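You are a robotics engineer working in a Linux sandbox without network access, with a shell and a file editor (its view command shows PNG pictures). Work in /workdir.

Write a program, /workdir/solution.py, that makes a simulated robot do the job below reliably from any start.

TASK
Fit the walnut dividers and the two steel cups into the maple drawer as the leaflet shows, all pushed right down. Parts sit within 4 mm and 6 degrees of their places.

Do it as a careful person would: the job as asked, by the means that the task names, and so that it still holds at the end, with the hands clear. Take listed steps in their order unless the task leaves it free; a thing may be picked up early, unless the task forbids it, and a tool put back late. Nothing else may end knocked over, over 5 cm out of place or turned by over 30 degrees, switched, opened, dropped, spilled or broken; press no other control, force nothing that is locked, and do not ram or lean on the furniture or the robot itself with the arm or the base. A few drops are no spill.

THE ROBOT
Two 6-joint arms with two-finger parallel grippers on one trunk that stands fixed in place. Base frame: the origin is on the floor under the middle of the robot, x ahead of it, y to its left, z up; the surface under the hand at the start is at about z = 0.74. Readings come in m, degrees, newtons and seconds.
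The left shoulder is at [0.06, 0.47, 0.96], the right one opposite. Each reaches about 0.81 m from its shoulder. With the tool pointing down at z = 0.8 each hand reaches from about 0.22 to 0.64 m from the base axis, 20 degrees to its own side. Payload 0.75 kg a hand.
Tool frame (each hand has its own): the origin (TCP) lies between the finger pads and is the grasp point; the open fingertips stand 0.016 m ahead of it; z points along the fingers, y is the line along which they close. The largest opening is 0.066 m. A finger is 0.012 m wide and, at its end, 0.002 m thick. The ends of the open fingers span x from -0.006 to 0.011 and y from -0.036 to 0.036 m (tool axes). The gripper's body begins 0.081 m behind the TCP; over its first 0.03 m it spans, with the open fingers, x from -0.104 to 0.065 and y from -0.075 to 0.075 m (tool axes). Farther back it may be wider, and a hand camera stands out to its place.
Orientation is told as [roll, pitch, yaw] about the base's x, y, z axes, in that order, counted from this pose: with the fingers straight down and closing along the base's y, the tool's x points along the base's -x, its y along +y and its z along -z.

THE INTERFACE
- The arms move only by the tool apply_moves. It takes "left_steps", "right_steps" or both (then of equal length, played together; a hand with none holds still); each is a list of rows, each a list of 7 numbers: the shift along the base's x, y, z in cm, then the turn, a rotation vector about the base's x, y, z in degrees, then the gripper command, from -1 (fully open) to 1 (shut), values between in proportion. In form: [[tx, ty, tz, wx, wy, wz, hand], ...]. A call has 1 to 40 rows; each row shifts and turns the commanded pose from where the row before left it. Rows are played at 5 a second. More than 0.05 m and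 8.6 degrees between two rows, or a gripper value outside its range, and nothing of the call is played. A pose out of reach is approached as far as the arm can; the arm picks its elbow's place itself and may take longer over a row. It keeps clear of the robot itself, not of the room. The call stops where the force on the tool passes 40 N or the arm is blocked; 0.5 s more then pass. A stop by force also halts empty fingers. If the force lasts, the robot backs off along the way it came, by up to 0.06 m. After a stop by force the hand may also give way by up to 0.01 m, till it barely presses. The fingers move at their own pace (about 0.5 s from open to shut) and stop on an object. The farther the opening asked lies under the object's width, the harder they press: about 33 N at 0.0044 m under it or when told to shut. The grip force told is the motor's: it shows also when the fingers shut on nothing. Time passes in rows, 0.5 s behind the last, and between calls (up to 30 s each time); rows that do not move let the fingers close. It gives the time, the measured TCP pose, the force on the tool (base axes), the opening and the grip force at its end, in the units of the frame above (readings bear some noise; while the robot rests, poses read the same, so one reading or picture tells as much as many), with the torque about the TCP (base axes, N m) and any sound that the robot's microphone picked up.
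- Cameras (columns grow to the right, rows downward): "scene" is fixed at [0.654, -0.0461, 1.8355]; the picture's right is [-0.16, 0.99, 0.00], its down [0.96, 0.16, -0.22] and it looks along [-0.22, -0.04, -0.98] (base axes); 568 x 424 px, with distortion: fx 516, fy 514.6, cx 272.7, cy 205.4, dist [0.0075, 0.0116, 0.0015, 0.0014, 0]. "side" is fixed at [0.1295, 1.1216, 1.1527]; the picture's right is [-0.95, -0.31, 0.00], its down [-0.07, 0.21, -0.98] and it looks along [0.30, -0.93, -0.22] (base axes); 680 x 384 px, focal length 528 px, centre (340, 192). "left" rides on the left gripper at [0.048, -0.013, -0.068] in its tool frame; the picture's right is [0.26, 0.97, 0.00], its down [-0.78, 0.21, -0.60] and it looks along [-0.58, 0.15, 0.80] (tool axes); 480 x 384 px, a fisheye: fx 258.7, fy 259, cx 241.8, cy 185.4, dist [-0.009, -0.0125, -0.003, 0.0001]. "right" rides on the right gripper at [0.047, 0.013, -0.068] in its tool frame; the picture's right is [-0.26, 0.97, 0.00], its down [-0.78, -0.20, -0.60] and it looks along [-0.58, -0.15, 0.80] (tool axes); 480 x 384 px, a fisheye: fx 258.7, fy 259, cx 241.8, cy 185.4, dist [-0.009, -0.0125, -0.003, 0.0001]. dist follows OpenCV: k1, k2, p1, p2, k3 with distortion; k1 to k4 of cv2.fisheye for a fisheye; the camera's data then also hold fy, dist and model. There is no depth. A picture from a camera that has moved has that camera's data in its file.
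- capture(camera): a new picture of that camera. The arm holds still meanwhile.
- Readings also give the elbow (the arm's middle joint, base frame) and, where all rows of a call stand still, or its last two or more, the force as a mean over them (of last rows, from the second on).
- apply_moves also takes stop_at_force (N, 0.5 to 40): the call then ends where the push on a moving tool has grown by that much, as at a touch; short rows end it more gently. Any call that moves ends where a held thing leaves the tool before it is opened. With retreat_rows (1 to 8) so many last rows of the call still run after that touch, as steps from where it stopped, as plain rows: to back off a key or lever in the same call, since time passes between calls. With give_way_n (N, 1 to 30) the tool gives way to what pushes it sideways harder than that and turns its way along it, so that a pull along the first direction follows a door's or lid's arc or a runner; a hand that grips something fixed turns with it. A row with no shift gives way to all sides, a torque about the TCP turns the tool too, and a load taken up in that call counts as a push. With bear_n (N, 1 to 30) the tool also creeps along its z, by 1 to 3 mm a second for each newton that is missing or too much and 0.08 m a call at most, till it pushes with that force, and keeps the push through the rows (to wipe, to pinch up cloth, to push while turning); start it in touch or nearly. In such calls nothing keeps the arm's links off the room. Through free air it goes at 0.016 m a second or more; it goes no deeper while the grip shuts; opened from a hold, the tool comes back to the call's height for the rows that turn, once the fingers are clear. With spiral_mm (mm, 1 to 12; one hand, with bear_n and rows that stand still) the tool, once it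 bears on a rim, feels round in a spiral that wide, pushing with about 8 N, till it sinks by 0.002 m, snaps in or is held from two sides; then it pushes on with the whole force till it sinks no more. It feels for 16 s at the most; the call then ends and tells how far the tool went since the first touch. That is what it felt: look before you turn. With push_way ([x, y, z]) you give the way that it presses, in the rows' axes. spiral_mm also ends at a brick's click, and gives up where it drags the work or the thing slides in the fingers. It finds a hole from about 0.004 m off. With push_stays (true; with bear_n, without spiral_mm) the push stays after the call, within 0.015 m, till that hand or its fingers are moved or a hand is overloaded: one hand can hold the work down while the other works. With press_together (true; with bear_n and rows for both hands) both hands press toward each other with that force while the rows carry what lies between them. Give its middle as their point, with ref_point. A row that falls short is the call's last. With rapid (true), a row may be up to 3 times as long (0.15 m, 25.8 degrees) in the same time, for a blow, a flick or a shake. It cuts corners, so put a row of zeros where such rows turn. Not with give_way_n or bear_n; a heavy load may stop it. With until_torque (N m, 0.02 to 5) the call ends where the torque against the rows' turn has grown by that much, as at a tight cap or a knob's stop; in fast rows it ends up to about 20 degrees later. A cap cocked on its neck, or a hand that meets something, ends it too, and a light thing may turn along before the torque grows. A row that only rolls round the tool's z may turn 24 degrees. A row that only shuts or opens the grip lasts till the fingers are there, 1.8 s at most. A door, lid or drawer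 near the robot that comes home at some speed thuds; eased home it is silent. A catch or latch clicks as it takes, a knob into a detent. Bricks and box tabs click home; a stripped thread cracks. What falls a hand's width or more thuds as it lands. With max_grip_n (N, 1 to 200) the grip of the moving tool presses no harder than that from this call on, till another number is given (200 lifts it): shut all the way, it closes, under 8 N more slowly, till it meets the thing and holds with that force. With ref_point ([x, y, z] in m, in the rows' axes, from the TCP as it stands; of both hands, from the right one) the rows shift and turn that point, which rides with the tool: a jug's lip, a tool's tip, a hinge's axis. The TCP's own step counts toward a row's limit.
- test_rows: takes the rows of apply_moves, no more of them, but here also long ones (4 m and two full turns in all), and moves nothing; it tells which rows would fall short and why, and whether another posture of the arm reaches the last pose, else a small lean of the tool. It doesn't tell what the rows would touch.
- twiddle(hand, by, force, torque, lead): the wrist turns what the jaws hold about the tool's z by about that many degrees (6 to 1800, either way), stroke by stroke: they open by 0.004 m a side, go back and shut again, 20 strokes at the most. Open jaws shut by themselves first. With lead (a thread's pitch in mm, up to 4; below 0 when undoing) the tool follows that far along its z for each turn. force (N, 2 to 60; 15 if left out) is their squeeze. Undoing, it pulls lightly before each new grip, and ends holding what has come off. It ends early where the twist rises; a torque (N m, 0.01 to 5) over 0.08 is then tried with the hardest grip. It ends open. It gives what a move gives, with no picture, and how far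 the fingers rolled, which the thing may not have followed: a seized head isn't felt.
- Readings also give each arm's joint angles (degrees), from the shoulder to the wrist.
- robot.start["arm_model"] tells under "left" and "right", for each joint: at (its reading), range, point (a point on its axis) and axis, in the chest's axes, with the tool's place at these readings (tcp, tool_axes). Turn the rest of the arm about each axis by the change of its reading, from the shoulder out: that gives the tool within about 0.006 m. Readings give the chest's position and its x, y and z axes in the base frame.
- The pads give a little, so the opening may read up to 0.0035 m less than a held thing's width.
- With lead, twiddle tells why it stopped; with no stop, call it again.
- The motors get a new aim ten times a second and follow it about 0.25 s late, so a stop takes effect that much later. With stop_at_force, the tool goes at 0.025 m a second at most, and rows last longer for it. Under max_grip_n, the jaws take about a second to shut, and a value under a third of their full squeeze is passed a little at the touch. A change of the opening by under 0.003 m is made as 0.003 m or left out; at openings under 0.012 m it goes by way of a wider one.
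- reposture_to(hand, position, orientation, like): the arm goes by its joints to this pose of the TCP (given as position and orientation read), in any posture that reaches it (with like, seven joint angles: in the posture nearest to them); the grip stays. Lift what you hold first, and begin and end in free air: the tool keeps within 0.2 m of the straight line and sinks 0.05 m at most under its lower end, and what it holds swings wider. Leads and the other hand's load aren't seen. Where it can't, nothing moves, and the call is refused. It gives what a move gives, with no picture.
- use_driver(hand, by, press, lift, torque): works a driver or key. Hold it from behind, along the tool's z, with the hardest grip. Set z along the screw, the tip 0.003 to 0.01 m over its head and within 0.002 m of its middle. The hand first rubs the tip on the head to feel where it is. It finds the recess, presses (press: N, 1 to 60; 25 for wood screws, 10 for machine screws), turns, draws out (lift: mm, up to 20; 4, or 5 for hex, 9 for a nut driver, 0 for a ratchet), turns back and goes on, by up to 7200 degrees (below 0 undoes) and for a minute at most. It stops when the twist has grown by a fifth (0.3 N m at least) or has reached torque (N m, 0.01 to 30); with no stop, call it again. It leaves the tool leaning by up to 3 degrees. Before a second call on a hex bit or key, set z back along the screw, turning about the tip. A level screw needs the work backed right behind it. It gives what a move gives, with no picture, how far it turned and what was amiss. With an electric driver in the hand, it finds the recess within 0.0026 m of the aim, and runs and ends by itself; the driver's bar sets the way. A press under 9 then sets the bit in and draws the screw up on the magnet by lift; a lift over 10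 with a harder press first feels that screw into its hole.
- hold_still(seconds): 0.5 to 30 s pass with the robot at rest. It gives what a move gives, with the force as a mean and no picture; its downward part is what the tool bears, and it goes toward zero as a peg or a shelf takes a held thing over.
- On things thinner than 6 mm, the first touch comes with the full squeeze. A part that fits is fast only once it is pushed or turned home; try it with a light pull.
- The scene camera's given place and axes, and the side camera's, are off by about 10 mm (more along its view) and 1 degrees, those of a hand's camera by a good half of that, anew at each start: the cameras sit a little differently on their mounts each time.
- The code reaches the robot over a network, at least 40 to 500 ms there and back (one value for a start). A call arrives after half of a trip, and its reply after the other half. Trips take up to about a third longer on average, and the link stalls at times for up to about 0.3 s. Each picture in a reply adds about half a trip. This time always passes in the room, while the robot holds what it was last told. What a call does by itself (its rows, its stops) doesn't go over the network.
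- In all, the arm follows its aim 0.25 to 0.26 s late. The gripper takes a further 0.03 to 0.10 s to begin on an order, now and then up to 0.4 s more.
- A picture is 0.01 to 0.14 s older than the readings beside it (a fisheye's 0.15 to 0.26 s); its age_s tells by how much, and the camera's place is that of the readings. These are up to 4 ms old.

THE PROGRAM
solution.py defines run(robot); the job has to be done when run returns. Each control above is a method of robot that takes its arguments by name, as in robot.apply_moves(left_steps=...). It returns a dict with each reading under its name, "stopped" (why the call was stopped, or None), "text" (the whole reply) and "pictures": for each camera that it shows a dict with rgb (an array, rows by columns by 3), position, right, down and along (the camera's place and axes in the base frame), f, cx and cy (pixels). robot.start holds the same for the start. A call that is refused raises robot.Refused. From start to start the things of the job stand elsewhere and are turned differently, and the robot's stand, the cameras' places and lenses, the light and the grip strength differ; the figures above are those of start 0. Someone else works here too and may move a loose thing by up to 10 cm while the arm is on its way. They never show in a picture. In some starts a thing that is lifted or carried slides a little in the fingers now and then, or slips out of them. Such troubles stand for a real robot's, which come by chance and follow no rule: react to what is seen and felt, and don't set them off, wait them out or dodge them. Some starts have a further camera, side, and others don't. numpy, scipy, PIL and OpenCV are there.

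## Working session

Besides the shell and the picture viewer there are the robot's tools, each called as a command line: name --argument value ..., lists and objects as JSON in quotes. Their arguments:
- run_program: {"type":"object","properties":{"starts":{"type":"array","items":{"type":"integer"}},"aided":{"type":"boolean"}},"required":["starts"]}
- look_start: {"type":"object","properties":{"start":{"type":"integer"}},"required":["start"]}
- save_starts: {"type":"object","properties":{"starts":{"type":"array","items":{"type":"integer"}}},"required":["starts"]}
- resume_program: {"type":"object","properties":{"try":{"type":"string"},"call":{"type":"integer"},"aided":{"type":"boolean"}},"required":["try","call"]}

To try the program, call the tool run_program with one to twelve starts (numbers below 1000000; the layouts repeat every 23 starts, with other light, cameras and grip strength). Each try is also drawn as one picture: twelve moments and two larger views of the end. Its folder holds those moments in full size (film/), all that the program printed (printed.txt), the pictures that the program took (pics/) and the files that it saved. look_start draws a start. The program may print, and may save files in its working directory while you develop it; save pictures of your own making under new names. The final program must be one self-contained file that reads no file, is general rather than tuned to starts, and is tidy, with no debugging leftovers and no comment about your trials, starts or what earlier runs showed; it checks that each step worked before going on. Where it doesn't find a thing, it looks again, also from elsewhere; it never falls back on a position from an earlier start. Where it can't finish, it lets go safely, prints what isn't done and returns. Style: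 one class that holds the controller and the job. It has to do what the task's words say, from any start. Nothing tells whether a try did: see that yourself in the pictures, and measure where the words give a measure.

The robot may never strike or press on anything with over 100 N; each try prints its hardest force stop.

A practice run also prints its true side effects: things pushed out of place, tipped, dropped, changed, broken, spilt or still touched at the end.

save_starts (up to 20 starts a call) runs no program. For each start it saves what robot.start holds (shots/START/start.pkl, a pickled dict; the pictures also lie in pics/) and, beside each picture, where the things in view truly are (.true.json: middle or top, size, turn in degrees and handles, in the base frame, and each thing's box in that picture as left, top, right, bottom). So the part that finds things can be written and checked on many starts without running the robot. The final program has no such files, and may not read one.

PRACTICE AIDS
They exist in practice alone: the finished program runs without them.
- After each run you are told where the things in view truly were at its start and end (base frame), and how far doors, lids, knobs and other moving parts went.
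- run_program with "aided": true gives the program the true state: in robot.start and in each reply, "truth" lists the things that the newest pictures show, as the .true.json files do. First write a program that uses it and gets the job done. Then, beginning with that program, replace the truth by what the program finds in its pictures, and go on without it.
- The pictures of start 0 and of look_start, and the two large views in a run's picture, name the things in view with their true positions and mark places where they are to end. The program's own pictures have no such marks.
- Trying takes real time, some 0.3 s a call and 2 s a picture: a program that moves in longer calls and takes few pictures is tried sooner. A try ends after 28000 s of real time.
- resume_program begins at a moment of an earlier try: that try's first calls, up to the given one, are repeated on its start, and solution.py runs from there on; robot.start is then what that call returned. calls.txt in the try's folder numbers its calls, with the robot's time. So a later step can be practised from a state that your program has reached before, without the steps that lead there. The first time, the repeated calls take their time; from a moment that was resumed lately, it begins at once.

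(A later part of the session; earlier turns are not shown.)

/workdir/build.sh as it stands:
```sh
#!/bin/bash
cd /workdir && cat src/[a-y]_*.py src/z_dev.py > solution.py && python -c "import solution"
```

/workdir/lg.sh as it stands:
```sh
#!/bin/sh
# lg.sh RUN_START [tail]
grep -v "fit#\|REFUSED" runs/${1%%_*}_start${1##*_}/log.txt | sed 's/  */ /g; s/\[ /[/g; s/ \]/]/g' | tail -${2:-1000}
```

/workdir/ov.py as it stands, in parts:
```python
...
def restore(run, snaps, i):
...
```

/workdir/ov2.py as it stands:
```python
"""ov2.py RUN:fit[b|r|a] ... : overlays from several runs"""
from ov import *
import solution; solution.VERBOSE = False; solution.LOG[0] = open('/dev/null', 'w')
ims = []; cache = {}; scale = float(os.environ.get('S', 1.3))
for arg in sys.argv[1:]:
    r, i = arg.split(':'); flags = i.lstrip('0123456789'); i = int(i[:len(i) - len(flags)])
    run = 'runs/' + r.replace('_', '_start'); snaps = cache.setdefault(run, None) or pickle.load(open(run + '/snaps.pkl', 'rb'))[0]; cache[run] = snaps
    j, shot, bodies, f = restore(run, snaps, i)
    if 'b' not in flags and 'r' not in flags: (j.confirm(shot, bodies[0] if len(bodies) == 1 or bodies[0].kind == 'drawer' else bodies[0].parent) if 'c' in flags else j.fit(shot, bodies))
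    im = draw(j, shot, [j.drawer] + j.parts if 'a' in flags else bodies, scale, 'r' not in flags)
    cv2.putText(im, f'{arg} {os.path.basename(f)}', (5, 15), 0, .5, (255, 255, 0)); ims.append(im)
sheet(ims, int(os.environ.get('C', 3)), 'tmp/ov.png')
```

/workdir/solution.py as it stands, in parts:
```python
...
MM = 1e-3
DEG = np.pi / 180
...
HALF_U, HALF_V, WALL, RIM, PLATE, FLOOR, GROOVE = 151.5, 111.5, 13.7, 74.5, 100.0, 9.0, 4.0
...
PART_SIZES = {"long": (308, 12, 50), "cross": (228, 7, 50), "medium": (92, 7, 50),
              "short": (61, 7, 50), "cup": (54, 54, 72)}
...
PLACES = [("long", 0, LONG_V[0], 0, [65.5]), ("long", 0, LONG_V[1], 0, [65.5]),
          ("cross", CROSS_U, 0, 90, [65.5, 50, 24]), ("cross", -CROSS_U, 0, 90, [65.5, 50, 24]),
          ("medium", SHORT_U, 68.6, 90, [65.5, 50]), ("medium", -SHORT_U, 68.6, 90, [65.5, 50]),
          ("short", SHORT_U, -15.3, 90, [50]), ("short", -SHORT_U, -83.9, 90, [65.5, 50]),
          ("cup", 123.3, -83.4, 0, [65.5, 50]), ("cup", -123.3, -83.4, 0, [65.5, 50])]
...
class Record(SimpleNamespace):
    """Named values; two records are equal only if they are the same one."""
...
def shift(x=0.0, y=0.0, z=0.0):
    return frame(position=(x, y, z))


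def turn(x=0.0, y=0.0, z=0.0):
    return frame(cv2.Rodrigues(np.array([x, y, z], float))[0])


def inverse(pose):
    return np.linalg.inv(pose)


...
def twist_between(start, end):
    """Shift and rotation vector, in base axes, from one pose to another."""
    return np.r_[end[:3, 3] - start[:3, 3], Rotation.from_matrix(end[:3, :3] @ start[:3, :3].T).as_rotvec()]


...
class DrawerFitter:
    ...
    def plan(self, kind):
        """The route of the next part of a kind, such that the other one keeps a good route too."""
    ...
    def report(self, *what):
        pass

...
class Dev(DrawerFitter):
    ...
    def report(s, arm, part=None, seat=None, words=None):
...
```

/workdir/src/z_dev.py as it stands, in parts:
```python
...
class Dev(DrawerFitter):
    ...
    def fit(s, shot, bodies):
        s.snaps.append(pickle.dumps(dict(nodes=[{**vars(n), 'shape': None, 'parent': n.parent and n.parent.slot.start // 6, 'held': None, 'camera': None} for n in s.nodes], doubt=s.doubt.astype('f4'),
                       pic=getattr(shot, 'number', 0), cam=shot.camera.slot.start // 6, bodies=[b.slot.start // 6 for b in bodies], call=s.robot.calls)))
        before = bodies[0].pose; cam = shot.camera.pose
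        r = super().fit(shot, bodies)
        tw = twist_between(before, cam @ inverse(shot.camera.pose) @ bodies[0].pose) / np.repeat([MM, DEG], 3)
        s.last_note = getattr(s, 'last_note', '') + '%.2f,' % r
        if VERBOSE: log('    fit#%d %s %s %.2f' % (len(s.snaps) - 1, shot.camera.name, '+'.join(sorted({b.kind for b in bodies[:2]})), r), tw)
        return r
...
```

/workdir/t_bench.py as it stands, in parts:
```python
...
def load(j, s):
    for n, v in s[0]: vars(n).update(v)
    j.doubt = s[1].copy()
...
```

run_program --starts '[55,56,57,58,59,60,61,62,63,64,65,66]'

```text
start 55: the program ran to its end; ended at 77 s after 23 calls; force stops 0; side effects: none; picture: runs/015_start55/film.png
truly, at the start (base frame, m): maple drawer middle [0.445, -0.007, 0.79], turned -84.0 degrees; long divider middle [0.459, -0.262, 0.771], turned -8.0 degrees; notched cross divider middle [0.444, -0.367, 0.771], turned -8.0 degrees; medium divider middle [0.481, 0.233, 0.771], turned 1.0 degrees; short divider middle [0.356, 0.231, 0.771], turned 1.0 degrees; square steel cup middle [0.676, 0.287, 0.776], turned -59.0 degrees; long divider middle [0.451, -0.314, 0.771], turned -8.0 degrees; notched cross divider middle [0.437, -0.419, 0.771], turned -8.0 degrees; medium divider middle [0.48, 0.288, 0.771], turned 1.0 degrees; short divider middle [0.355, 0.286, 0.771], turned 1.0 degrees; square steel cup middle [0.506, 0.363, 0.776], turned 101.0 degrees; short divider rest middle [0.426, 0.259, 0.749], turned -89.0 degrees; long divider rest middle [0.448, -0.341, 0.749], turned -98.0 degrees
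truly, at the end (base frame, m): maple drawer middle [0.445, -0.007, 0.79], turned -84.0 degrees; long divider middle [0.459, -0.262, 0.771], turned -8.0 degrees; notched cross divider middle [0.444, -0.367, 0.771], turned -8.0 degrees; medium divider middle [0.481, 0.233, 0.771], turned 1.0 degrees; short divider middle [0.356, 0.231, 0.771], turned 1.0 degrees; square steel cup middle [0.676, 0.287, 0.776], turned -59.0 degrees; long divider middle [0.451, -0.314, 0.771], turned -8.0 degrees; notched cross divider middle [0.437, -0.419, 0.771], turned -8.0 degrees; medium divider middle [0.48, 0.288, 0.771], turned 1.0 degrees; short divider middle [0.355, 0.286, 0.771], turned 1.0 degrees; square steel cup middle [0.506, 0.363, 0.776], turned 101.0 degrees; long divider rest middle [0.448, -0.341, 0.749], turned -98.0 degrees; drawer leaflet middle [0.741, -0.005, 0.873], turned -89.0 degrees
PicklingError("Can't pickle <class '<run_path>.Record'>: import of module '<run_path>' failed")
placed 0 sim 77 real 81 cpu 11 pics 11

start 56: the program ran to its end; ended at 83 s after 23 calls; force stops 0; side effects: none; picture: runs/015_start56/film.png
truly, at the start (base frame, m): maple drawer middle [0.443, -0.062, 0.79], turned -96.0 degrees; long divider middle [0.512, -0.322, 0.771], turned 5.0 degrees; notched cross divider middle [0.521, -0.428, 0.771], turned 5.0 degrees; medium divider middle [0.51, 0.186, 0.771], turned 0.0 degrees; short divider middle [0.385, 0.185, 0.771], turned 0.0 degrees; square steel cup middle [0.616, 0.192, 0.776], turned -93.0 degrees; long divider middle [0.517, -0.375, 0.771], turned 5.0 degrees; notched cross divider middle [0.526, -0.481, 0.771], turned 5.0 degrees; medium divider middle [0.509, 0.241, 0.771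], turned 0.0 degrees; short divider middle [0.384, 0.24, 0.771], turned 0.0 degrees; square steel cup middle [0.678, 0.301, 0.776], turned 94.0 degrees; long divider rest middle [0.519, -0.402, 0.749], turned -85.0 degrees
truly, at the end (base frame, m): maple drawer middle [0.443, -0.062, 0.79], turned -96.0 degrees; long divider middle [0.512, -0.322, 0.771], turned 5.0 degrees; notched cross divider middle [0.521, -0.428, 0.771], turned 5.0 degrees; medium divider middle [0.51, 0.186, 0.771], turned 0.0 degrees; short divider middle [0.385, 0.185, 0.771], turned 0.0 degrees; square steel cup middle [0.616, 0.192, 0.776], turned -93.0 degrees; long divider middle [0.517, -0.375, 0.771], turned 5.0 degrees; notched cross divider middle [0.526, -0.481, 0.771], turned 5.0 degrees; medium divider middle [0.509, 0.241, 0.771], turned 0.0 degrees; short divider middle [0.384, 0.24, 0.771], turned 0.0 degrees; square steel cup middle [0.678, 0.301, 0.776], turned 94.0 degrees; long divider rest middle [0.519, -0.402, 0.749], turned -85.0 degrees; drawer leaflet middle [0.77, -0.037, 0.873], turned -89.0 degrees
PicklingError("Can't pickle <class '<run_path>.Record'>: import of module '<run_path>' failed")
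placed 0 sim 82 real 77 cpu 11 pics 11

start 57: the program ran to its end; ended at 81 s after 24 calls; force stops 0; side effects: none; picture: runs/015_start57/film.png
truly, at the start (base frame, m): maple drawer middle [0.469, 0.048, 0.79], turned 98.0 degrees; long divider middle [0.463, -0.224, 0.771], turned -5.0 degrees; notched cross divider middle [0.455, -0.33, 0.771], turned -5.0 degrees; medium divider middle [0.496, 0.287, 0.771], turned -4.0 degrees; short divider middle [0.372, 0.295, 0.771], turned -4.0 degrees; square steel cup middle [0.647, 0.3, 0.776], turned 7.0 degrees; long divider middle [0.459, -0.277, 0.771], turned -5.0 degrees; notched cross divider middle [0.45, -0.383, 0.771], turned -5.0 degrees; medium divider middle [0.5, 0.342, 0.771], turned -4.0 degrees; short divider middle [0.375, 0.349, 0.771], turned -4.0 degrees; square steel cup middle [0.609, 0.421, 0.776], turned -174.0 degrees; short divider rest middle [0.443, 0.318, 0.749], turned -94.0 degrees; long divider rest middle [0.457, -0.304, 0.749], turned -95.0 degrees
truly, at the end (base frame, m): maple drawer middle [0.469, 0.048, 0.79], turned 98.0 degrees; long divider middle [0.463, -0.224, 0.771], turned -5.0 degrees; notched cross divider middle [0.455, -0.33, 0.771], turned -5.0 degrees; medium divider middle [0.496, 0.287, 0.771], turned -4.0 degrees; short divider middle [0.372, 0.295, 0.771], turned -4.0 degrees; square steel cup middle [0.647, 0.3, 0.776], turned 7.0 degrees; long divider middle [0.459, -0.277, 0.771], turned -5.0 degrees; notched cross divider middle [0.45, -0.383, 0.771], turned -5.0 degrees; medium divider middle [0.5, 0.342, 0.771], turned -4.0 degrees; short divider middle [0.375, 0.349, 0.771], turned -4.0 degrees; square steel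 cup middle [0.609, 0.421, 0.776], turned -174.0 degrees; long divider rest middle [0.457, -0.304, 0.749], turned -95.0 degrees; drawer leaflet middle [0.746, 0.008, 0.873], turned -91.0 degrees
PicklingError("Can't pickle <class '<run_path>.Record'>: import of module '<run_path>' failed")
placed 0 sim 81 real 87 cpu 11 pics 11

start 58: the program ran to its end; ended at 81 s after 24 calls; force stops 0; side effects: none; picture: runs/015_start58/film.png
truly, at the start (base frame, m): maple drawer middle [0.485, 0.102, 0.79], turned -82.0 degrees; long divider middle [0.494, -0.169, 0.771], turned -2.0 degrees; notched cross divider middle [0.49, -0.275, 0.771], turned -2.0 degrees; medium divider middle [0.455, 0.351, 0.771], turned -14.0 degrees; short divider middle [0.334, 0.382, 0.771], turned -14.0 degrees; square steel cup middle [0.605, 0.428, 0.776], turned -27.0 degrees; long divider middle [0.492, -0.222, 0.771], turned -2.0 degrees; notched cross divider middle [0.488, -0.328, 0.771], turned -2.0 degrees; medium divider middle [0.468, 0.405, 0.771], turned -14.0 degrees; short divider middle [0.347, 0.436, 0.771], turned -14.0 degrees; square steel cup middle [0.738, 0.391, 0.776], turned 70.0 degrees; long divider rest middle [0.491, -0.249, 0.749], turned -92.0 degrees; short divider rest middle [0.408, 0.392, 0.749], turned -104.0 degrees
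truly, at the end (base frame, m): maple drawer middle [0.485, 0.102, 0.79], turned -82.0 degrees; long divider middle [0.494, -0.169, 0.771], turned -2.0 degrees; notched cross divider middle [0.49, -0.275, 0.771], turned -2.0 degrees; medium divider middle [0.455, 0.351, 0.771], turned -14.0 degrees; short divider middle [0.334, 0.382, 0.771], turned -14.0 degrees; square steel cup middle [0.605, 0.428, 0.776], turned -27.0 degrees; long divider middle [0.492, -0.222, 0.771], turned -2.0 degrees; notched cross divider middle [0.488, -0.328, 0.771], turned -2.0 degrees; medium divider middle [0.468, 0.405, 0.771], turned -14.0 degrees; short divider middle [0.347, 0.436, 0.771], turned -14.0 degrees; square steel cup middle [0.738, 0.391, 0.776], turned 70.0 degrees; long divider rest middle [0.491, -0.249, 0.749], turned -92.0 degrees; drawer leaflet middle [0.769, 0.081, 0.873], turned -91.0 degrees; short divider rest middle [0.408, 0.392, 0.749], turned -104.0 degrees
PicklingError("Can't pickle <class '<run_path>.Record'>: import of module '<run_path>' failed")
placed 0 sim 80 real 83 cpu 11 pics 11

start 59: the program ran to its end; ended at 84 s after 25 calls; force stops 0; side effects: none; picture: runs/015_start59/film.png
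truly, at the start (base frame, m): maple drawer middle [0.537, 0.034, 0.79], turned -86.0 degrees; long divider middle [0.531, -0.213, 0.771], turned 11.0 degrees; notched cross divider middle [0.552, -0.317, 0.771], turned 11.0 degrees; medium divider middle [0.54, 0.333, 0.771], turned 6.0 degrees; short divider middle [0.415, 0.32, 0.771], turned 6.0 degrees; square steel cup middle [0.651, 0.298, 0.776], turned 59.0 degrees; long divider middle [0.541, -0.265, 0.771], turned 11.0 degrees; notched cross divider middle [0.562, -0.369, 0.771], turned 11.0 degrees; medium divider middle [0.534, 0.388, 0.771], turned 6.0 degrees; short divider middle [0.41, 0.375, 0.771], turned 6.0 degrees; square steel cup middle [0.663, 0.396, 0.776], turned 71.0 degrees; short divider rest middle [0.482, 0.355, 0.749], turned -84.0 degrees
truly, at the end (base frame, m): maple drawer middle [0.537, 0.034, 0.79], turned -86.0 degrees; long divider middle [0.531, -0.213, 0.771], turned 11.0 degrees; notched cross divider middle [0.552, -0.317, 0.771], turned 11.0 degrees; medium divider middle [0.54, 0.333, 0.771], turned 6.0 degrees; short divider middle [0.415, 0.32, 0.771], turned 6.0 degrees; square steel cup middle [0.651, 0.298, 0.776], turned 59.0 degrees; long divider middle [0.541, -0.265, 0.771], turned 11.0 degrees; notched cross divider middle [0.562, -0.369, 0.771], turned 11.0 degrees; medium divider middle [0.534, 0.388, 0.771], turned 6.0 degrees; short divider middle [0.41, 0.375, 0.771], turned 6.0 degrees; square steel cup middle [0.663, 0.396, 0.776], turned 71.0 degrees; long divider rest middle [0.547, -0.292, 0.749], turned -79.0 degrees; drawer leaflet middle [0.816, 0.063, 0.873], turned -88.0 degrees
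PicklingError("Can't pickle <class '<run_path>.Record'>: import of module '<run_path>' failed")
placed 0 sim 84 real 86 cpu 11 pics 11

start 60: the program ran to its end; ended at 79 s after 23 calls; force stops 0; side effects: none; picture: runs/015_start60/film.png
truly, at the start (base frame, m): maple drawer middle [0.422, 0.0, 0.79], turned -86.0 degrees; long divider middle [0.43, -0.239, 0.771], turned 1.0 degrees; notched cross divider middle [0.432, -0.345, 0.771], turned 1.0 degrees; medium divider middle [0.458, 0.291, 0.771], turned 13.0 degrees; short divider middle [0.336, 0.263, 0.771], turned 13.0 degrees; square steel cup middle [0.657, 0.244, 0.776], turned -179.0 degrees; long divider middle [0.431, -0.292, 0.771], turned 1.0 degrees; notched cross divider middle [0.433, -0.398, 0.771], turned 1.0 degrees; medium divider middle [0.445, 0.344, 0.771], turned 13.0 degrees; short divider middle [0.324, 0.317, 0.771], turned 13.0 degrees; square steel cup middle [0.646, 0.358, 0.776], turned 37.0 degrees; short divider rest middle [0.398, 0.306, 0.749], turned -77.0 degrees; long divider rest middle [0.432, -0.319, 0.749], turned -89.0 degrees
truly, at the end (base frame, m): maple drawer middle [0.422, 0.0, 0.79], turned -86.0 degrees; long divider middle [0.43, -0.239, 0.771], turned 1.0 degrees; notched cross divider middle [0.432, -0.345, 0.771], turned 1.0 degrees; medium divider middle [0.458, 0.291, 0.771], turned 13.0 degrees; short divider middle [0.336, 0.263, 0.771], turned 13.0 degrees; square steel cup middle [0.657, 0.244, 0.776], turned -179.0 degrees; long divider middle [0.431, -0.292, 0.771], turned 1.0 degrees; notched cross divider middle [0.433, -0.398, 0.771], turned 1.0 degrees; medium divider middle [0.445, 0.344, 0.771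], turned 13.0 degrees; short divider middle [0.324, 0.317, 0.771], turned 13.0 degrees; square steel cup middle [0.646, 0.358, 0.776], turned 37.0 degrees; long divider rest middle [0.432, -0.319, 0.749], turned -89.0 degrees; drawer leaflet middle [0.707, -0.036, 0.873], turned -88.0 degrees
PicklingError("Can't pickle <class '<run_path>.Record'>: import of module '<run_path>' failed")
placed 0 sim 78 real 80 cpu 11 pics 11

start 61: the program ran to its end; ended at 81 s after 24 calls; force stops 0; side effects: none; picture: runs/015_start61/film.png
truly, at the start (base frame, m): maple drawer middle [0.476, 0.033, 0.79], turned -93.0 degrees; long divider middle [0.5, -0.208, 0.771], turned -1.0 degrees; notched cross divider middle [0.498, -0.314, 0.771], turned -1.0 degrees; medium divider middle [0.47, 0.31, 0.771], turned -21.0 degrees; short divider middle [0.353, 0.355, 0.771], turned -21.0 degrees; square steel cup middle [0.605, 0.279, 0.776], turned -18.0 degrees; long divider middle [0.499, -0.261, 0.771], turned -1.0 degrees; notched cross divider middle [0.496, -0.367, 0.771], turned -1.0 degrees; medium divider middle [0.49, 0.362, 0.771], turned -21.0 degrees; short divider middle [0.373, 0.407, 0.771], turned -21.0 degrees; square steel cup middle [0.637, 0.393, 0.776], turned -138.0 degrees; short divider rest middle [0.429, 0.356, 0.749], turned -111.0 degrees
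truly, at the end (base frame, m): maple drawer middle [0.476, 0.033, 0.79], turned -93.0 degrees; long divider middle [0.5, -0.208, 0.771], turned -1.0 degrees; notched cross divider middle [0.498, -0.314, 0.771], turned -1.0 degrees; medium divider middle [0.47, 0.31, 0.771], turned -21.0 degrees; short divider middle [0.353, 0.355, 0.771], turned -21.0 degrees; square steel cup middle [0.605, 0.279, 0.776], turned -18.0 degrees; long divider middle [0.499, -0.261, 0.771], turned -1.0 degrees; notched cross divider middle [0.496, -0.367, 0.771], turned -1.0 degrees; medium divider middle [0.49, 0.362, 0.771], turned -21.0 degrees; short divider middle [0.373, 0.407, 0.771], turned -21.0 degrees; square steel cup middle [0.637, 0.393, 0.776], turned -138.0 degrees; long divider rest middle [0.498, -0.288, 0.749], turned -91.0 degrees; drawer leaflet middle [0.763, 0.033, 0.873], turned -89.0 degrees; short divider rest middle [0.429, 0.356, 0.749], turned -111.0 degrees
PicklingError("Can't pickle <class '<run_path>.Record'>: import of module '<run_path>' failed")
placed 0 sim 81 real 75 cpu 11 pics 11

start 62: the program ran to its end; ended at 84 s after 24 calls; force stops 0; side effects: none; picture: runs/015_start62/film.png
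truly, at the start (base frame, m): maple drawer middle [0.444, 0.035, 0.79], turned -88.0 degrees; long divider middle [0.51, -0.214, 0.771], turned -4.0 degrees; notched cross divider middle [0.503, -0.319, 0.771], turned -4.0 degrees; medium divider middle [0.461, 0.303, 0.771], turned -28.0 degrees; short divider middle [0.351, 0.362, 0.771], turned -28.0 degrees; square steel cup middle [0.625, 0.308, 0.776], turned -99.0 degrees; long divider middle [0.506, -0.267, 0.771], turned -4.0 degrees; notched cross divider middle [0.5, -0.372, 0.771], turned -4.0 degrees; medium divider middle [0.487, 0.352, 0.771], turned -28.0 degrees; short divider middle [0.377, 0.41, 0.771], turned -28.0 degrees; square steel cup middle [0.711, 0.351, 0.776], turned 46.0 degrees; short divider rest middle [0.426, 0.353, 0.749], turned -118.0 degrees; long divider rest middle [0.505, -0.294, 0.749], turned -94.0 degrees
truly, at the end (base frame, m): maple drawer middle [0.444, 0.035, 0.79], turned -88.0 degrees; long divider middle [0.51, -0.214, 0.771], turned -4.0 degrees; notched cross divider middle [0.503, -0.319, 0.771], turned -4.0 degrees; medium divider middle [0.461, 0.303, 0.771], turned -28.0 degrees; short divider middle [0.351, 0.362, 0.771], turned -28.0 degrees; square steel cup middle [0.625, 0.308, 0.776], turned -99.0 degrees; long divider middle [0.506, -0.267, 0.771], turned -4.0 degrees; notched cross divider middle [0.5, -0.372, 0.771], turned -4.0 degrees; medium divider middle [0.487, 0.352, 0.771], turned -28.0 degrees; short divider middle [0.377, 0.41, 0.771], turned -28.0 degrees; square steel cup middle [0.711, 0.351, 0.776], turned 46.0 degrees; long divider rest middle [0.505, -0.294, 0.749], turned -94.0 degrees; drawer leaflet middle [0.76, 0.042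, 0.873], turned -93.0 degrees; short divider rest middle [0.426, 0.353, 0.749], turned -118.0 degrees
PicklingError("Can't pickle <class '<run_path>.Record'>: import of module '<run_path>' failed")
placed 0 sim 83 real 77 cpu 11 pics 11

start 63: the program ran to its end; ended at 83 s after 23 calls; force stops 0; side effects: none; picture: runs/015_start63/film.png
truly, at the start (base frame, m): maple drawer middle [0.442, -0.094, 0.79], turned -86.0 degrees; long divider middle [0.458, -0.368, 0.771], turned 1.0 degrees; notched cross divider middle [0.46, -0.474, 0.771], turned 1.0 degrees; medium divider middle [0.421, 0.183, 0.771], turned -6.0 degrees; short divider middle [0.296, 0.196, 0.771], turned -6.0 degrees; square steel cup middle [0.565, 0.172, 0.776], turned -152.0 degrees; long divider middle [0.459, -0.421, 0.771], turned 1.0 degrees; notched cross divider middle [0.461, -0.527, 0.771], turned 1.0 degrees; medium divider middle [0.426, 0.238, 0.771], turned -6.0 degrees; short divider middle [0.302, 0.25, 0.771], turned -6.0 degrees; square steel cup middle [0.648, 0.19, 0.776], turned -176.0 degrees; short divider rest middle [0.369, 0.216, 0.749], turned -96.0 degrees; long divider rest middle [0.46, -0.448, 0.749], turned -89.0 degrees; drawer leaflet middle [0.713, -0.103, 0.873], turned -91.0 degrees
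truly, at the end (base frame, m): maple drawer middle [0.442, -0.094, 0.79], turned -86.0 degrees; long divider middle [0.458, -0.368, 0.771], turned 1.0 degrees; notched cross divider middle [0.46, -0.474, 0.771], turned 1.0 degrees; medium divider middle [0.421, 0.183, 0.771], turned -6.0 degrees; short divider middle [0.296, 0.196, 0.771], turned -6.0 degrees; square steel cup middle [0.565, 0.172, 0.776], turned -152.0 degrees; long divider middle [0.459, -0.421, 0.771], turned 1.0 degrees; notched cross divider middle [0.461, -0.527, 0.771], turned 1.0 degrees; medium divider middle [0.426, 0.238, 0.771], turned -6.0 degrees; short divider middle [0.302, 0.25, 0.771], turned -6.0 degrees; square steel cup middle [0.648, 0.19, 0.776], turned -176.0 degrees; long divider rest middle [0.46, -0.448, 0.749], turned -89.0 degrees; drawer leaflet middle [0.713, -0.103, 0.873], turned -91.0 degrees
PicklingError("Can't pickle <class '<run_path>.Record'>: import of module '<run_path>' failed")
placed 0 sim 83 real 76 cpu 11 pics 11

start 64: the program ran to its end; ended at 82 s after 24 calls; force stops 0; side effects: none; picture: runs/015_start64/film.png
truly, at the start (base frame, m): maple drawer middle [0.387, -0.042, 0.79], turned -92.0 degrees; long divider middle [0.429, -0.282, 0.771], turned -5.0 degrees; notched cross divider middle [0.42, -0.387, 0.771], turned -5.0 degrees; medium divider middle [0.425, 0.185, 0.771], turned 2.0 degrees; short divider middle [0.3, 0.18, 0.771], turned 2.0 degrees; square steel cup middle [0.591, 0.264, 0.776], turned -76.0 degrees; long divider middle [0.425, -0.335, 0.771], turned -5.0 degrees; notched cross divider middle [0.416, -0.44, 0.771], turned -5.0 degrees; medium divider middle [0.423, 0.24, 0.771],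 turned 2.0 degrees; short divider middle [0.298, 0.235, 0.771], turned 2.0 degrees; square steel cup middle [0.474, 0.319, 0.776], turned 102.0 degrees; short divider rest middle [0.369, 0.211, 0.749], turned -88.0 degrees; long divider rest middle [0.422, -0.362, 0.749], turned -95.0 degrees; drawer leaflet middle [0.718, -0.088, 0.873], turned -91.0 degrees
truly, at the end (base frame, m): maple drawer middle [0.387, -0.042, 0.79], turned -92.0 degrees; long divider middle [0.429, -0.282, 0.771], turned -5.0 degrees; notched cross divider middle [0.42, -0.387, 0.771], turned -5.0 degrees; medium divider middle [0.425, 0.185, 0.771], turned 2.0 degrees; short divider middle [0.3, 0.18, 0.771], turned 2.0 degrees; square steel cup middle [0.591, 0.264, 0.776], turned -76.0 degrees; long divider middle [0.425, -0.335, 0.771], turned -5.0 degrees; notched cross divider middle [0.416, -0.44, 0.771], turned -5.0 degrees; medium divider middle [0.423, 0.24, 0.771], turned 2.0 degrees; short divider middle [0.298, 0.235, 0.771], turned 2.0 degrees; square steel cup middle [0.474, 0.319, 0.776], turned 102.0 degrees; long divider rest middle [0.422, -0.362, 0.749], turned -95.0 degrees; drawer leaflet middle [0.718, -0.088, 0.873], turned -91.0 degrees
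PicklingError("Can't pickle <class '<run_path>.Record'>: import of module '<run_path>' failed")
placed 0 sim 82 real 81 cpu 11 pics 11

start 65: the program ran to its end; ended at 78 s after 23 calls; force stops 0; side effects: none; picture: runs/015_start65/film.png
truly, at the start (base frame, m): maple drawer middle [0.448, -0.059, 0.79], turned -85.0 degrees; long divider middle [0.528, -0.314, 0.771], turned -2.0 degrees; notched cross divider middle [0.524, -0.42, 0.771], turned -2.0 degrees; medium divider middle [0.482, 0.181, 0.771], turned -3.0 degrees; short divider middle [0.357, 0.187, 0.771], turned -3.0 degrees; square steel cup middle [0.74, 0.214, 0.776], turned 91.0 degrees; long divider middle [0.526, -0.367, 0.771], turned -2.0 degrees; notched cross divider middle [0.523, -0.473, 0.771], turned -2.0 degrees; medium divider middle [0.485, 0.236, 0.771], turned -3.0 degrees; short divider middle [0.36, 0.242, 0.771], turned -3.0 degrees; square steel cup middle [0.629, 0.22, 0.776], turned -17.0 degrees; short divider rest middle [0.429, 0.211, 0.749], turned -93.0 degrees; long divider rest middle [0.525, -0.394, 0.749], turned -92.0 degrees; drawer leaflet middle [0.764, -0.07, 0.873], turned -90.0 degrees
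truly, at the end (base frame, m): maple drawer middle [0.448, -0.059, 0.79], turned -85.0 degrees; long divider middle [0.528, -0.314, 0.771], turned -2.0 degrees; notched cross divider middle [0.524, -0.42, 0.771], turned -2.0 degrees; medium divider middle [0.482, 0.181, 0.771], turned -3.0 degrees; short divider middle [0.357, 0.187, 0.771], turned -3.0 degrees; square steel cup middle [0.74, 0.214, 0.776], turned 91.0 degrees; long divider middle [0.526, -0.367, 0.771], turned -2.0 degrees; notched cross divider middle [0.523, -0.473, 0.771], turned -2.0 degrees; medium divider middle [0.485, 0.236, 0.771], turned -3.0 degrees; short divider middle [0.36, 0.242, 0.771], turned -3.0 degrees; square steel cup middle [0.629, 0.22, 0.776], turned -17.0 degrees; long divider rest middle [0.525, -0.394, 0.749], turned -92.0 degrees; drawer leaflet middle [0.764, -0.07, 0.873], turned -90.0 degrees
PicklingError("Can't pickle <class '<run_path>.Record'>: import of module '<run_path>' failed")
placed 0 sim 77 real 78 cpu 11 pics 11

start 66: the program ran to its end; ended at 77 s after 22 calls; force stops 0; side effects: none; picture: runs/015_start66/film.png
truly, at the start (base frame, m): maple drawer middle [0.413, 0.0, 0.79], turned -87.0 degrees; long divider middle [0.444, -0.261, 0.771], turned 2.0 degrees; notched cross divider middle [0.448, -0.367, 0.771], turned 2.0 degrees; medium divider middle [0.45, 0.238, 0.771], turned 4.0 degrees; short divider middle [0.325, 0.228, 0.771], turned 4.0 degrees; square steel cup middle [0.563, 0.283, 0.776], turned 165.0 degrees; long divider middle [0.446, -0.314, 0.771], turned 2.0 degrees; notched cross divider middle [0.451, -0.42, 0.771], turned 2.0 degrees; medium divider middle [0.445, 0.293, 0.771], turned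 4.0 degrees; short divider middle [0.321, 0.283, 0.771], turned 4.0 degrees; square steel cup middle [0.472, 0.366, 0.776], turned 81.0 degrees; long divider rest middle [0.447, -0.341, 0.749], turned -88.0 degrees; short divider rest middle [0.393, 0.261, 0.749], turned -86.0 degrees; drawer leaflet middle [0.706, -0.013, 0.873], turned -89.0 degrees
truly, at the end (base frame, m): maple drawer middle [0.413, 0.0, 0.79], turned -87.0 degrees; long divider middle [0.444, -0.261, 0.771], turned 2.0 degrees; notched cross divider middle [0.448, -0.367, 0.771], turned 2.0 degrees; medium divider middle [0.45, 0.238, 0.771], turned 4.0 degrees; short divider middle [0.325, 0.228, 0.771], turned 4.0 degrees; square steel cup middle [0.563, 0.283, 0.776], turned 165.0 degrees; long divider middle [0.446, -0.314, 0.771], turned 2.0 degrees; notched cross divider middle [0.451, -0.42, 0.771], turned 2.0 degrees; medium divider middle [0.445, 0.293, 0.771], turned 4.0 degrees; short divider middle [0.321, 0.283, 0.771], turned 4.0 degrees; square steel cup middle [0.472, 0.366, 0.776], turned 81.0 degrees; long divider rest middle [0.447, -0.341, 0.749], turned -88.0 degrees; drawer leaflet middle [0.706, -0.013, 0.873], turned -89.0 degrees
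PicklingError("Can't pickle <class '<run_path>.Record'>: import of module '<run_path>' failed")
placed 0 sim 76 real 77 cpu 11 pics 11
```

```bash
cd /workdir; export OMP_NUM_THREADS=1 OPENBLAS_NUM_THREADS=1; sed -i "s/'held': None, 'camera': None}/'held': None, 'camera': None, 'home': None}/" src/z_dev.py; ./build.sh; V=1 python3 t_find.py $(seq -f '015_%g' 55 66) | cut -c1-110
```

```text
015_55 T244x-484 lf 0.52(6 0 2) cu:0.13 0.76, cu:0.04 0.62,0.53,
015_56 T289x-550 lf 0.64 cu:0.10 0.70,0.79, cu:0.06 0.79,
015_57 T295x-451 lf 0.65(-3 -0 1) cu:0.09 0.79,0.57, cu:0.08 0.57, WRONG(3 9 13)
015_58 T283x-367 lf 0.65 cu:0.10 0.50,0.55, cu:0.09 0.49,
015_59 T328x-433 lf 0.58 cu:0.13 0.78,0.83, cu:0.13 0.70,
015_60 T202x-496 lf 0.60(0 -1 1) cu:0.15 0.68,0.63, cu:0.13 0.65,
015_61 T265x-445 lf 0.53 cu:0.11 0.71,0.65, cu:0.08 0.63,
015_62 T250x-403 lf 0.66(1 -4 0) cu:0.20 0.65,0.65, cu:0.13 0.75,
015_63 T184x-574 lf 0.62(-2 -1 -2) cu:0.12 0.75, cu:0.06 0.68,
015_64 T223x-523 lf 0.50(0 -4 -2) cu:0.08 0.53, cu:0.03 0.68,0.26,
015_65 T274x-547 lf 0.59 cu:0.11 0.71,0.61, cu:0.07 0.60,
015_66 T226x-475 lf 0.50(-0 -4 -1) cu:0.12 0.69,0.74, cu:0.11 0.71,
```

run_program --starts '[78,82]'

```text
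start 78: the program ran to its end; ended at 980 s after 481 calls; force stops 0; side effects: none; picture: runs/016_start78/film.png
truly, at the start (base frame, m): maple drawer middle [0.445, -0.007, 0.79], turned -84.0 degrees; long divider middle [0.459, -0.262, 0.771], turned -8.0 degrees; notched cross divider middle [0.444, -0.367, 0.771], turned -8.0 degrees; medium divider middle [0.481, 0.233, 0.771], turned 1.0 degrees; short divider middle [0.356, 0.231, 0.771], turned 1.0 degrees; square steel cup middle [0.676, 0.287, 0.776], turned -59.0 degrees; long divider middle [0.451, -0.314, 0.771], turned -8.0 degrees; notched cross divider middle [0.437, -0.419, 0.771], turned -8.0 degrees; medium divider middle [0.48, 0.288, 0.771], turned 1.0 degrees; short divider middle [0.355, 0.286, 0.771], turned 1.0 degrees; square steel cup middle [0.506, 0.363, 0.776], turned 101.0 degrees; long divider rest middle [0.448, -0.341, 0.749], turned -98.0 degrees; short divider rest middle [0.426, 0.259, 0.749], turned -89.0 degrees
truly, at the end (base frame, m): maple drawer middle [0.445, -0.007, 0.79], turned -84.0 degrees; long divider middle [0.399, -0.029, 0.774], turned -84.0 degrees; notched cross divider middle [0.457, -0.114, 0.774], turned 6.0 degrees; medium divider middle [0.513, 0.014, 0.774], turned 6.0 degrees; short divider middle [0.362, -0.003, 0.774], turned 6.0 degrees; square steel cup middle [0.378, -0.155, 0.785], turned -85.0 degrees; long divider middle [0.467, -0.022, 0.774], turned -84.0 degrees; notched cross divider middle [0.437, 0.067, 0.774], turned 6.0 degrees; medium divider middle [0.519, -0.046, 0.774], turned -174.0 degrees; short divider middle [0.436, -0.055, 0.774], turned 6.0 degrees; square steel cup middle [0.352, 0.091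, 0.785], turned -174.0 degrees
the right arm was stopped: stopped in row 5 (right hand): the held thing left the tool; the commanded pose is now the measured one; looking again
the long divider has left the right hand
placed 10 sim 980 real 1091 cpu 139 pics 242

start 82: the program ran to its end; ended at 1105 s after 469 calls; force stops 0; side effects: none; picture: runs/016_start82/film.png
truly, at the start (base frame, m): maple drawer middle [0.537, 0.034, 0.79], turned -86.0 degrees; long divider middle [0.531, -0.213, 0.771], turned 11.0 degrees; notched cross divider middle [0.552, -0.317, 0.771], turned 11.0 degrees; medium divider middle [0.54, 0.333, 0.771], turned 6.0 degrees; short divider middle [0.415, 0.32, 0.771], turned 6.0 degrees; square steel cup middle [0.651, 0.298, 0.776], turned 59.0 degrees; long divider middle [0.541, -0.265, 0.771], turned 11.0 degrees; notched cross divider middle [0.562, -0.369, 0.771], turned 11.0 degrees; medium divider middle [0.534, 0.388, 0.771], turned 6.0 degrees; short divider middle [0.41, 0.375, 0.771], turned 6.0 degrees; square steel cup middle [0.663, 0.396, 0.776], turned 71.0 degrees; short divider rest middle [0.482, 0.355, 0.749], turned -84.0 degrees
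truly, at the end (base frame, m): maple drawer middle [0.537, 0.034, 0.79], turned -86.0 degrees; long divider middle [0.489, 0.014, 0.774], turned 94.0 degrees; notched cross divider middle [0.544, -0.074, 0.774], turned 4.0 degrees; medium divider middle [0.605, 0.051, 0.774], turned 4.0 degrees; short divider middle [0.453, 0.041, 0.774], turned 4.0 degrees; square steel cup middle [0.448, 0.134, 0.785], turned 94.0 degrees; long divider middle [0.557, 0.019, 0.774], turned 94.0 degrees; notched cross divider middle [0.532, 0.108, 0.774], turned 4.0 degrees; medium divider middle [0.609, -0.008, 0.774], turned 4.0 degrees; short divider middle [0.525, -0.013, 0.774], turned -176.0 degrees; square steel cup middle [0.652, 0.369, 0.776], turned 31.0 degrees
the right arm was stopped: stopped in row 5 (right hand): the held thing left the tool; the commanded pose is now the measured one; looking again
the notched cross divider has left the right hand
the left arm was stopped: stopped in row 5 (left hand): the held thing left the tool; the commanded pose is now the measured one; looking again
the medium divider has left the left hand
the medium divider is not where it should be; looking again
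no hand can bring the steel cup to its place; looking again
no hand can bring the steel cup to its place; looking again
no hand can bring the steel cup to its place; looking again
no hand can bring the steel cup to its place; looking again
no hand can bring the steel cup to its place; looking again
no hand can bring the steel cup to its place; looking again
Stopped because a steel cup could not be fitted. Not fitted: steel cup.
placed 9 sim 1105 real 1129 cpu 145 pics 227
```

```bash
cd /workdir; export OMP_NUM_THREADS=1 OPENBLAS_NUM_THREADS=1; ./lg.sh 016_82 | grep "PLAN\|SETB\|locate\|seated" | cut -c1-150 | tail -32; cat t_why.py; cat t_mock.py
```

```text
[172 395s] PLAN cross pick cost 5.7 right at=60,0 w=7 lean=0 cam=-1 left at=-80,0 w=7 lean=-0 cam=+1 lift 0 [-91.6 0.]
[182 410s] PLAN cross held cost 5.1 right at=61,0 w=7 lean=1 cam=-1 left at=-70,0 w=7 lean=15 cam=+1 lift 0 [-91.6 0.]
[198 458s] PLAN cross held cost 3.8 left at=-69,-0 w=7 lean=14 cam=+1 lift 24 [-91.6 0.]
[225 514s] seated cross [-0. 0.5 -0.1] [-0. 0.1 -0.2] F [0.7 0.3 -3.2] inhand 
[225 514s] PLAN medium pick cost 7.5 left at=-35,0 w=7 lean=37 cam=+1 lift 24 [-30. 68.6]
[235 532s] PLAN medium held cost 4.8 left at=-36,0 w=7 lean=38 cam=+1 lift 24 [-30. 68.6]
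[260 593s] seated medium [-0.7 0.4 -0.3] [-0.7 0.4 -0.] F [-0.6 0.3 -1.7] inhand 
[260 593s] PLAN medium pick cost 9.5 left at=35,0 w=7 lean=-7 cam=-1 right at=-30,0 w=7 lean=45 cam=-1 lift 24 [30. 68.6]
[270 613s] SETBACK the left arm was stopped: stopped in row 5 (left hand): the held thing left the tool; the commanded pose is now the measured one
[276 633s] PLAN medium pick cost 9.5 left at=35,0 w=7 lean=-7 cam=-1 right at=-30,0 w=7 lean=45 cam=-1 lift 24 [30. 68.6]
[287 653s] PLAN medium held cost 9.3 left at=35,-0 w=7 lean=-8 cam=-1 right at=-30,0 w=7 lean=45 cam=-1 lift 24 [30. 68.6]
[291 669s] SETBACK the medium divider is not where it should be
locate cup scene True [0.19] [656.8 292.2 776.] 59
[294 679s] PLAN medium held cost 9.3 left at=35,-0 w=7 lean=-7 cam=-1 right at=-30,0 w=7 lean=45 cam=-1 lift 24 [30. 68.6]
[306 709s] PLAN medium held cost 4.8 right at=-30,0 w=7 lean=45 cam=-1 lift 24 [30. 68.6]
[333 766s] seated medium [0.4 -0.2 -0.2] [0.4 -0.1 -0.3] F [1.2 0.1 -1.6] inhand 
[333 766s] PLAN short pick cost 1.0 left at=5,0 w=7 lean=7 cam=-1 lift 0 [-30. -83.9]
[343 786s] PLAN short held cost 1.0 left at=6,-0 w=7 lean=7 cam=-1 lift 0 [-30. -83.9]
[372 856s] seated short [-0. -0.4 -0.3] [-0. -0.4 -0.3] F [-0.3 0.5 -1.4] inhand 
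[372 856s] PLAN short pick cost 7.1 left at=20,0 w=7 lean=-45 cam=-1 lift 24 [30. -15.3]
[382 873s] PLAN short held cost 5.2 left at=18,-0 w=7 lean=-45 cam=-1 lift 24 [30. -15.3]
[404 925s] seated short [0.1 -0. 0.] [0.1 -0. 0.2] F [-0.3 -1.1 -1.6] inhand 
[404 925s] PLAN cup pick cost 1.7 left at=-26,5 w=1 lean=-15 cam=+1 lift 5 [-123.3 -83.4]
[414 958s] PLAN cup held cost 1.1 left at=-26,5 w=1 lean=-15 cam=+1 lift 5 [-123.3 -83.4]
[441 1025s] seated cup [0.1 -0. 1.5] [0.1 -0. 1.3] F [0.3 -0.5 -0.6] inhand 
[441 1025s] PLAN cup pick cost 7.5 left at=0,15 w=54 lean=-53 cam=+1 right at=10,-26 w=1 lean=-30 cam=+1 lift 0 [123.3 -83.4]
[452 1053s] SETBACK no hand can bring the steel cup to its place
[456 1068s] SETBACK no hand can bring the steel cup to its place
[458 1068s] SETBACK no hand can bring the steel cup to its place
[460 1068s] SETBACK no hand can bring the steel cup to its place
[462 1068s] SETBACK no hand can bring the steel cup to its place
[464 1068s] SETBACK no hand can bring the steel cup to its place
from t_mock import *
import io, contextlib
solution.FRICTION[:] = 1e-6; solution.SAG[:] = 0; solution.DRAG[:] = 0
s, idx = int(sys.argv[1]), int(sys.argv[2])
j = mk(s); j.log = []
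with contextlib.redirect_stdout(io.StringIO()): j.truth_survey()
free = list(j.parts)
for pl in j.places:
    if pl.kind == j.places[idx].kind: break
    p = next(p for p in free if p.kind == pl.kind); free.remove(p); j.settle(p, j.drawer, pl.local, 0, 0)
pl = j.places[idx]; part = next(p for p in free if p.kind == pl.kind); grips = j.grips(pl.kind)
print((j.drawer.pose @ pl.local)[:3, 3] / MM)
for arm in j.arms:
    c, ch = j.place_options(arm, part, pl, grips)
    print(arm.name, 'feasible', np.isfinite(c).sum(), 'of', len(c), np.sort(c)[:5])
    for yaw in (0, 180):
        tools = j.drawer.pose @ pl.local @ turn(z=yaw * DEG) @ grips.pose
        a = np.stack([backward(arm, tools), backward(arm, shift(z=pl.mouth + HOVER) @ tools)]); sp = np.minimum(a - JOINT_RANGE[0], JOINT_RANGE[1] - a).min(0) / DEG
        room = j.clearance(hand_shape(openings(grips.width[0])[1]), tools, [part]) / MM
        for k in np.argsort(-sp.min(1))[:60:15]:
            g = grips.pose[k]; print('  ', yaw, g[:3, 3] / MM, 'lean %.0f' % np.degrees(np.arcsin(g[0, 2])), 'room %.1f' % room[k], a[0, k] / DEG, a[1, k] / DEG)
        ok = np.flatnonzero(room > 2)
        for k in ok[np.argsort(-sp.min(1)[ok])[:2]]:
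            g = grips.pose[k]; print(' ok', yaw, g[:3, 3] / MM, 'lean %.0f' % np.degrees(np.arcsin(g[0, 2])), 'room %.1f' % room[k], a[0, k] / DEG, a[1, k] / DEG)
import sys, json, pickle, time, traceback; from solution import *
import solution; solution.VERBOSE = False
class Mock:
    def __init__(s, st):
        s.start = st; s.pose = {n: DrawerFitter.reading(st, n) for n in ('left', 'right')}; s.gap = dict(left=.066, right=.066); s.t = 0; s.width = dict(left=0, right=0)
    def apply_moves(s, **k):
        for n in s.pose:
            for r in k.get(n + '_steps', []):
                assert np.linalg.norm(r[:3]) <= 5 and np.linalg.norm(r[3:6]) <= 8.6, r
                s.pose[n] = motion(np.r_[np.array(r[:3]) / 100, np.radians(r[3:6])], s.pose[n][:3, 3]) @ s.pose[n]; s.t += .2
                s.gap[n] = max((1 - r[6]) / 2 * .066, s.width[n])
        s.t += 1; o = dict(stopped=None, time=s.t, text='')
        for n in s.pose:
            o[n + '_position'] = s.pose[n][:3, 3]; o[n + '_orientation'] = Rotation.from_matrix(s.pose[n][:3, :3] @ np.diag([-1., 1, -1])).as_euler('xyz', degrees=True)
            o[n + '_finger_gap'] = s.gap[n]; o[n + '_wrist_force'] = [0, 0, 0]; o[n + '_gripper_force'] = 30
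        return o
class M(Dev):
    blind = False
    def shoot(s, camera, picture=None):
        if s.blind: s.robot.pics += 1; return None
        return super().shoot(camera, picture)
    def fit(s, shot, bodies, *a, **k):
        return 1.0 if s.blind else super().fit(shot, bodies)
    def take(s, arm, part, grip, *a):
        s.robot.robot.width[arm.name] = max(grip.width - MM, 0); return super().take(arm, part, grip, *a)
    def draw_nearer(s): s.log.append('DRAW'); super().draw_nearer()
    def report(s, plan, *a):
        if isinstance(plan, Exception): raise RuntimeError(repr(plan))
        if a: return
        if V: super().report(plan)
        if plan.giver.held: s.log.append('%s%s%.1f/%s' % ('>' if plan.taker is not plan.giver else '', plan.taker.name[0], plan.cost, plan.seat and round(plan.seat.lift / MM)))
        else: s.log.append('|%s:%s' % (plan.part.kind[:2] + 'w' * bool(plan.first.width < .003), plan.giver.name[0]))
    def watch(s, arm, target, facing, *a):
        super().watch(arm, target, facing, *a); l = target - arm.camera.pose[:3, 3]; d = np.linalg.norm(l)
        s.log[-1] += '(%.0f,%.0f)' % (d * 100, np.degrees(np.arccos(abs(l @ facing) / d)))
def mk(s):
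    st = pickle.load(open(f'shots/{s}/start.pkl', 'rb')); th = json.load(open(f'shots/{s}/pics/000_scene.true.json'))['things']
    for c in ('left', 'right'): th += [t for t in json.load(open(f'shots/{s}/pics/000_{c}.true.json'))['things'] if t['centre'] not in [u['centre'] for u in th]]
    st['truth'] = th
    return M(Mock(st))
V = '-v' in sys.argv
if __name__ == '__main__':
    solution.FRICTION[:] = 1e-6; solution.SAG[:] = 0; solution.DRAG[:] = 0
    for s in [int(a) for a in sys.argv[1:] if a != '-v'] or range(23):
        j = mk(s); j.log = []; t0 = time.time()
        import io, contextlib
        with contextlib.redirect_stdout(io.StringIO()): j.truth_survey()
        j.blind = True; j.survey = lambda: [j.park(a) for a in j.arms]
        try: j.run()
        except Exception as e: j.log.append('FAIL ' + repr(e) + ' ' + '>'.join(f.name for f in traceback.extract_tb(e.__traceback__)[2:]))
        print(s, 'sim %.0f pics %d cpu %.0f' % (j.robot.time, j.robot.pics, time.time() - t0), ' '.join(j.log).replace(' |', '|'), flush=True)
```

```bash
cd /workdir; export OMP_NUM_THREADS=1 OPENBLAS_NUM_THREADS=1; grep -A12 "441 1025s\] PLAN" runs/016_start82/log.txt | sed 's/  */ /g' | cut -c1-100; cat > t_replan.py <<'E'
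"""t_replan.py RUN:fit kind : plan from a recorded state"""
from ov import *
import solution, time; solution.VERBOSE = False
def rebuild(arg):
    r, i = arg.split(':'); run = 'runs/' + r.replace('_', '_start'); snaps = pickle.load(open(run + '/snaps.pkl', 'rb'))[0]
    j, shot, bodies, f = restore(run, snaps, int(i)); j.robot.time = 0; j.shunned = []
    j.places = [Record(kind=kind, part=None, mouth=gates[0] * MM, gates=np.array(gates) * MM, local=shift(u * MM, v * MM, (FLOOR + PART_SIZES[kind][2] / 2) * MM) @ turn(z=yaw * DEG)) for kind, u, v, yaw, gates in PLACES]
    for p in j.parts:
        if p.parent is j.drawer: min(j.places, key=lambda q: np.linalg.norm(q.local[:3, 3] - p.local[:3, 3])).part = p
    return j, shot
if __name__ == '__main__':
    j, shot = rebuild(sys.argv[1]); kind = sys.argv[2]
    for a in j.arms:
        if a.held: print(a.name, twist_between(inverse(a.intended), a.held.local) / np.repeat([MM, DEG], 3))
    n = [0, 0]; m = j.meeting
    def meeting(*a): r = m(*a); n[r is not None] += 1; return r
    j.meeting = meeting; t = time.time()
    try: j.report(j.plan(kind))
    except Setback as e: print(e)
    print('meetings failed/ok', n, '%.1fs' % (time.time() - t))
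E
n=$(grep -A14 "441 1025s\] PLAN" runs/016_start82/log.txt | grep -o "fit#[0-9]*" | tail -1 | cut -c5-); python3 t_replan.py 016_82:$n cup; S=1 python3 ov2.py 016_82:$((n-1))
```

```text
[441 1025s] PLAN cup pick cost 7.5 left at=0,15 w=54 lean=-53 cam=+1 right at=10,-26 w=1 lean=-30 ca
 fit#460 left cup 0.83 [ 4.1 -2.8 1.5 -0.1 -0.2 2.5]
 fit#461 left cup 0.90 [-0. -0. 0.9 0.1 -0.1 0.2]
 fit#462 left cup 0.89 [ 0.1 0.3 -0.1 0. -0. 0.1]
 fit#463 left cup 0.91 [ 0.6 0.1 -0.1 0. -0.4 -0.2]
[452 1053s] SETBACK no hand can bring the steel cup to its place
 fit#464 left cup 0.88 [ 0.1 0. -0. 0. -0.1 -0.1]
 fit#465 scene drawer+long 0.94 [ 0.2 -0.2 -0. 0. -0. 0.1]
[456 1068s] SETBACK no hand can bring the steel cup to its place
 fit#466 left cup 0.90 [-0. 0. 0. 0. -0. -0.]
 fit#467 scene drawer+long 0.94 [ 0. -0. -0. 0. -0. -0.]
[458 1068s] SETBACK no hand can bring the steel cup to its place
 fit#468 left cup 0.90 [ 0. -0. -0. 0. -0. -0.]
left [ 1.2  0.3 -0.2  0.1 -0.5  0.4]
no hand can bring the steel cup to its place
meetings failed/ok [0, 0] 1.8s
```

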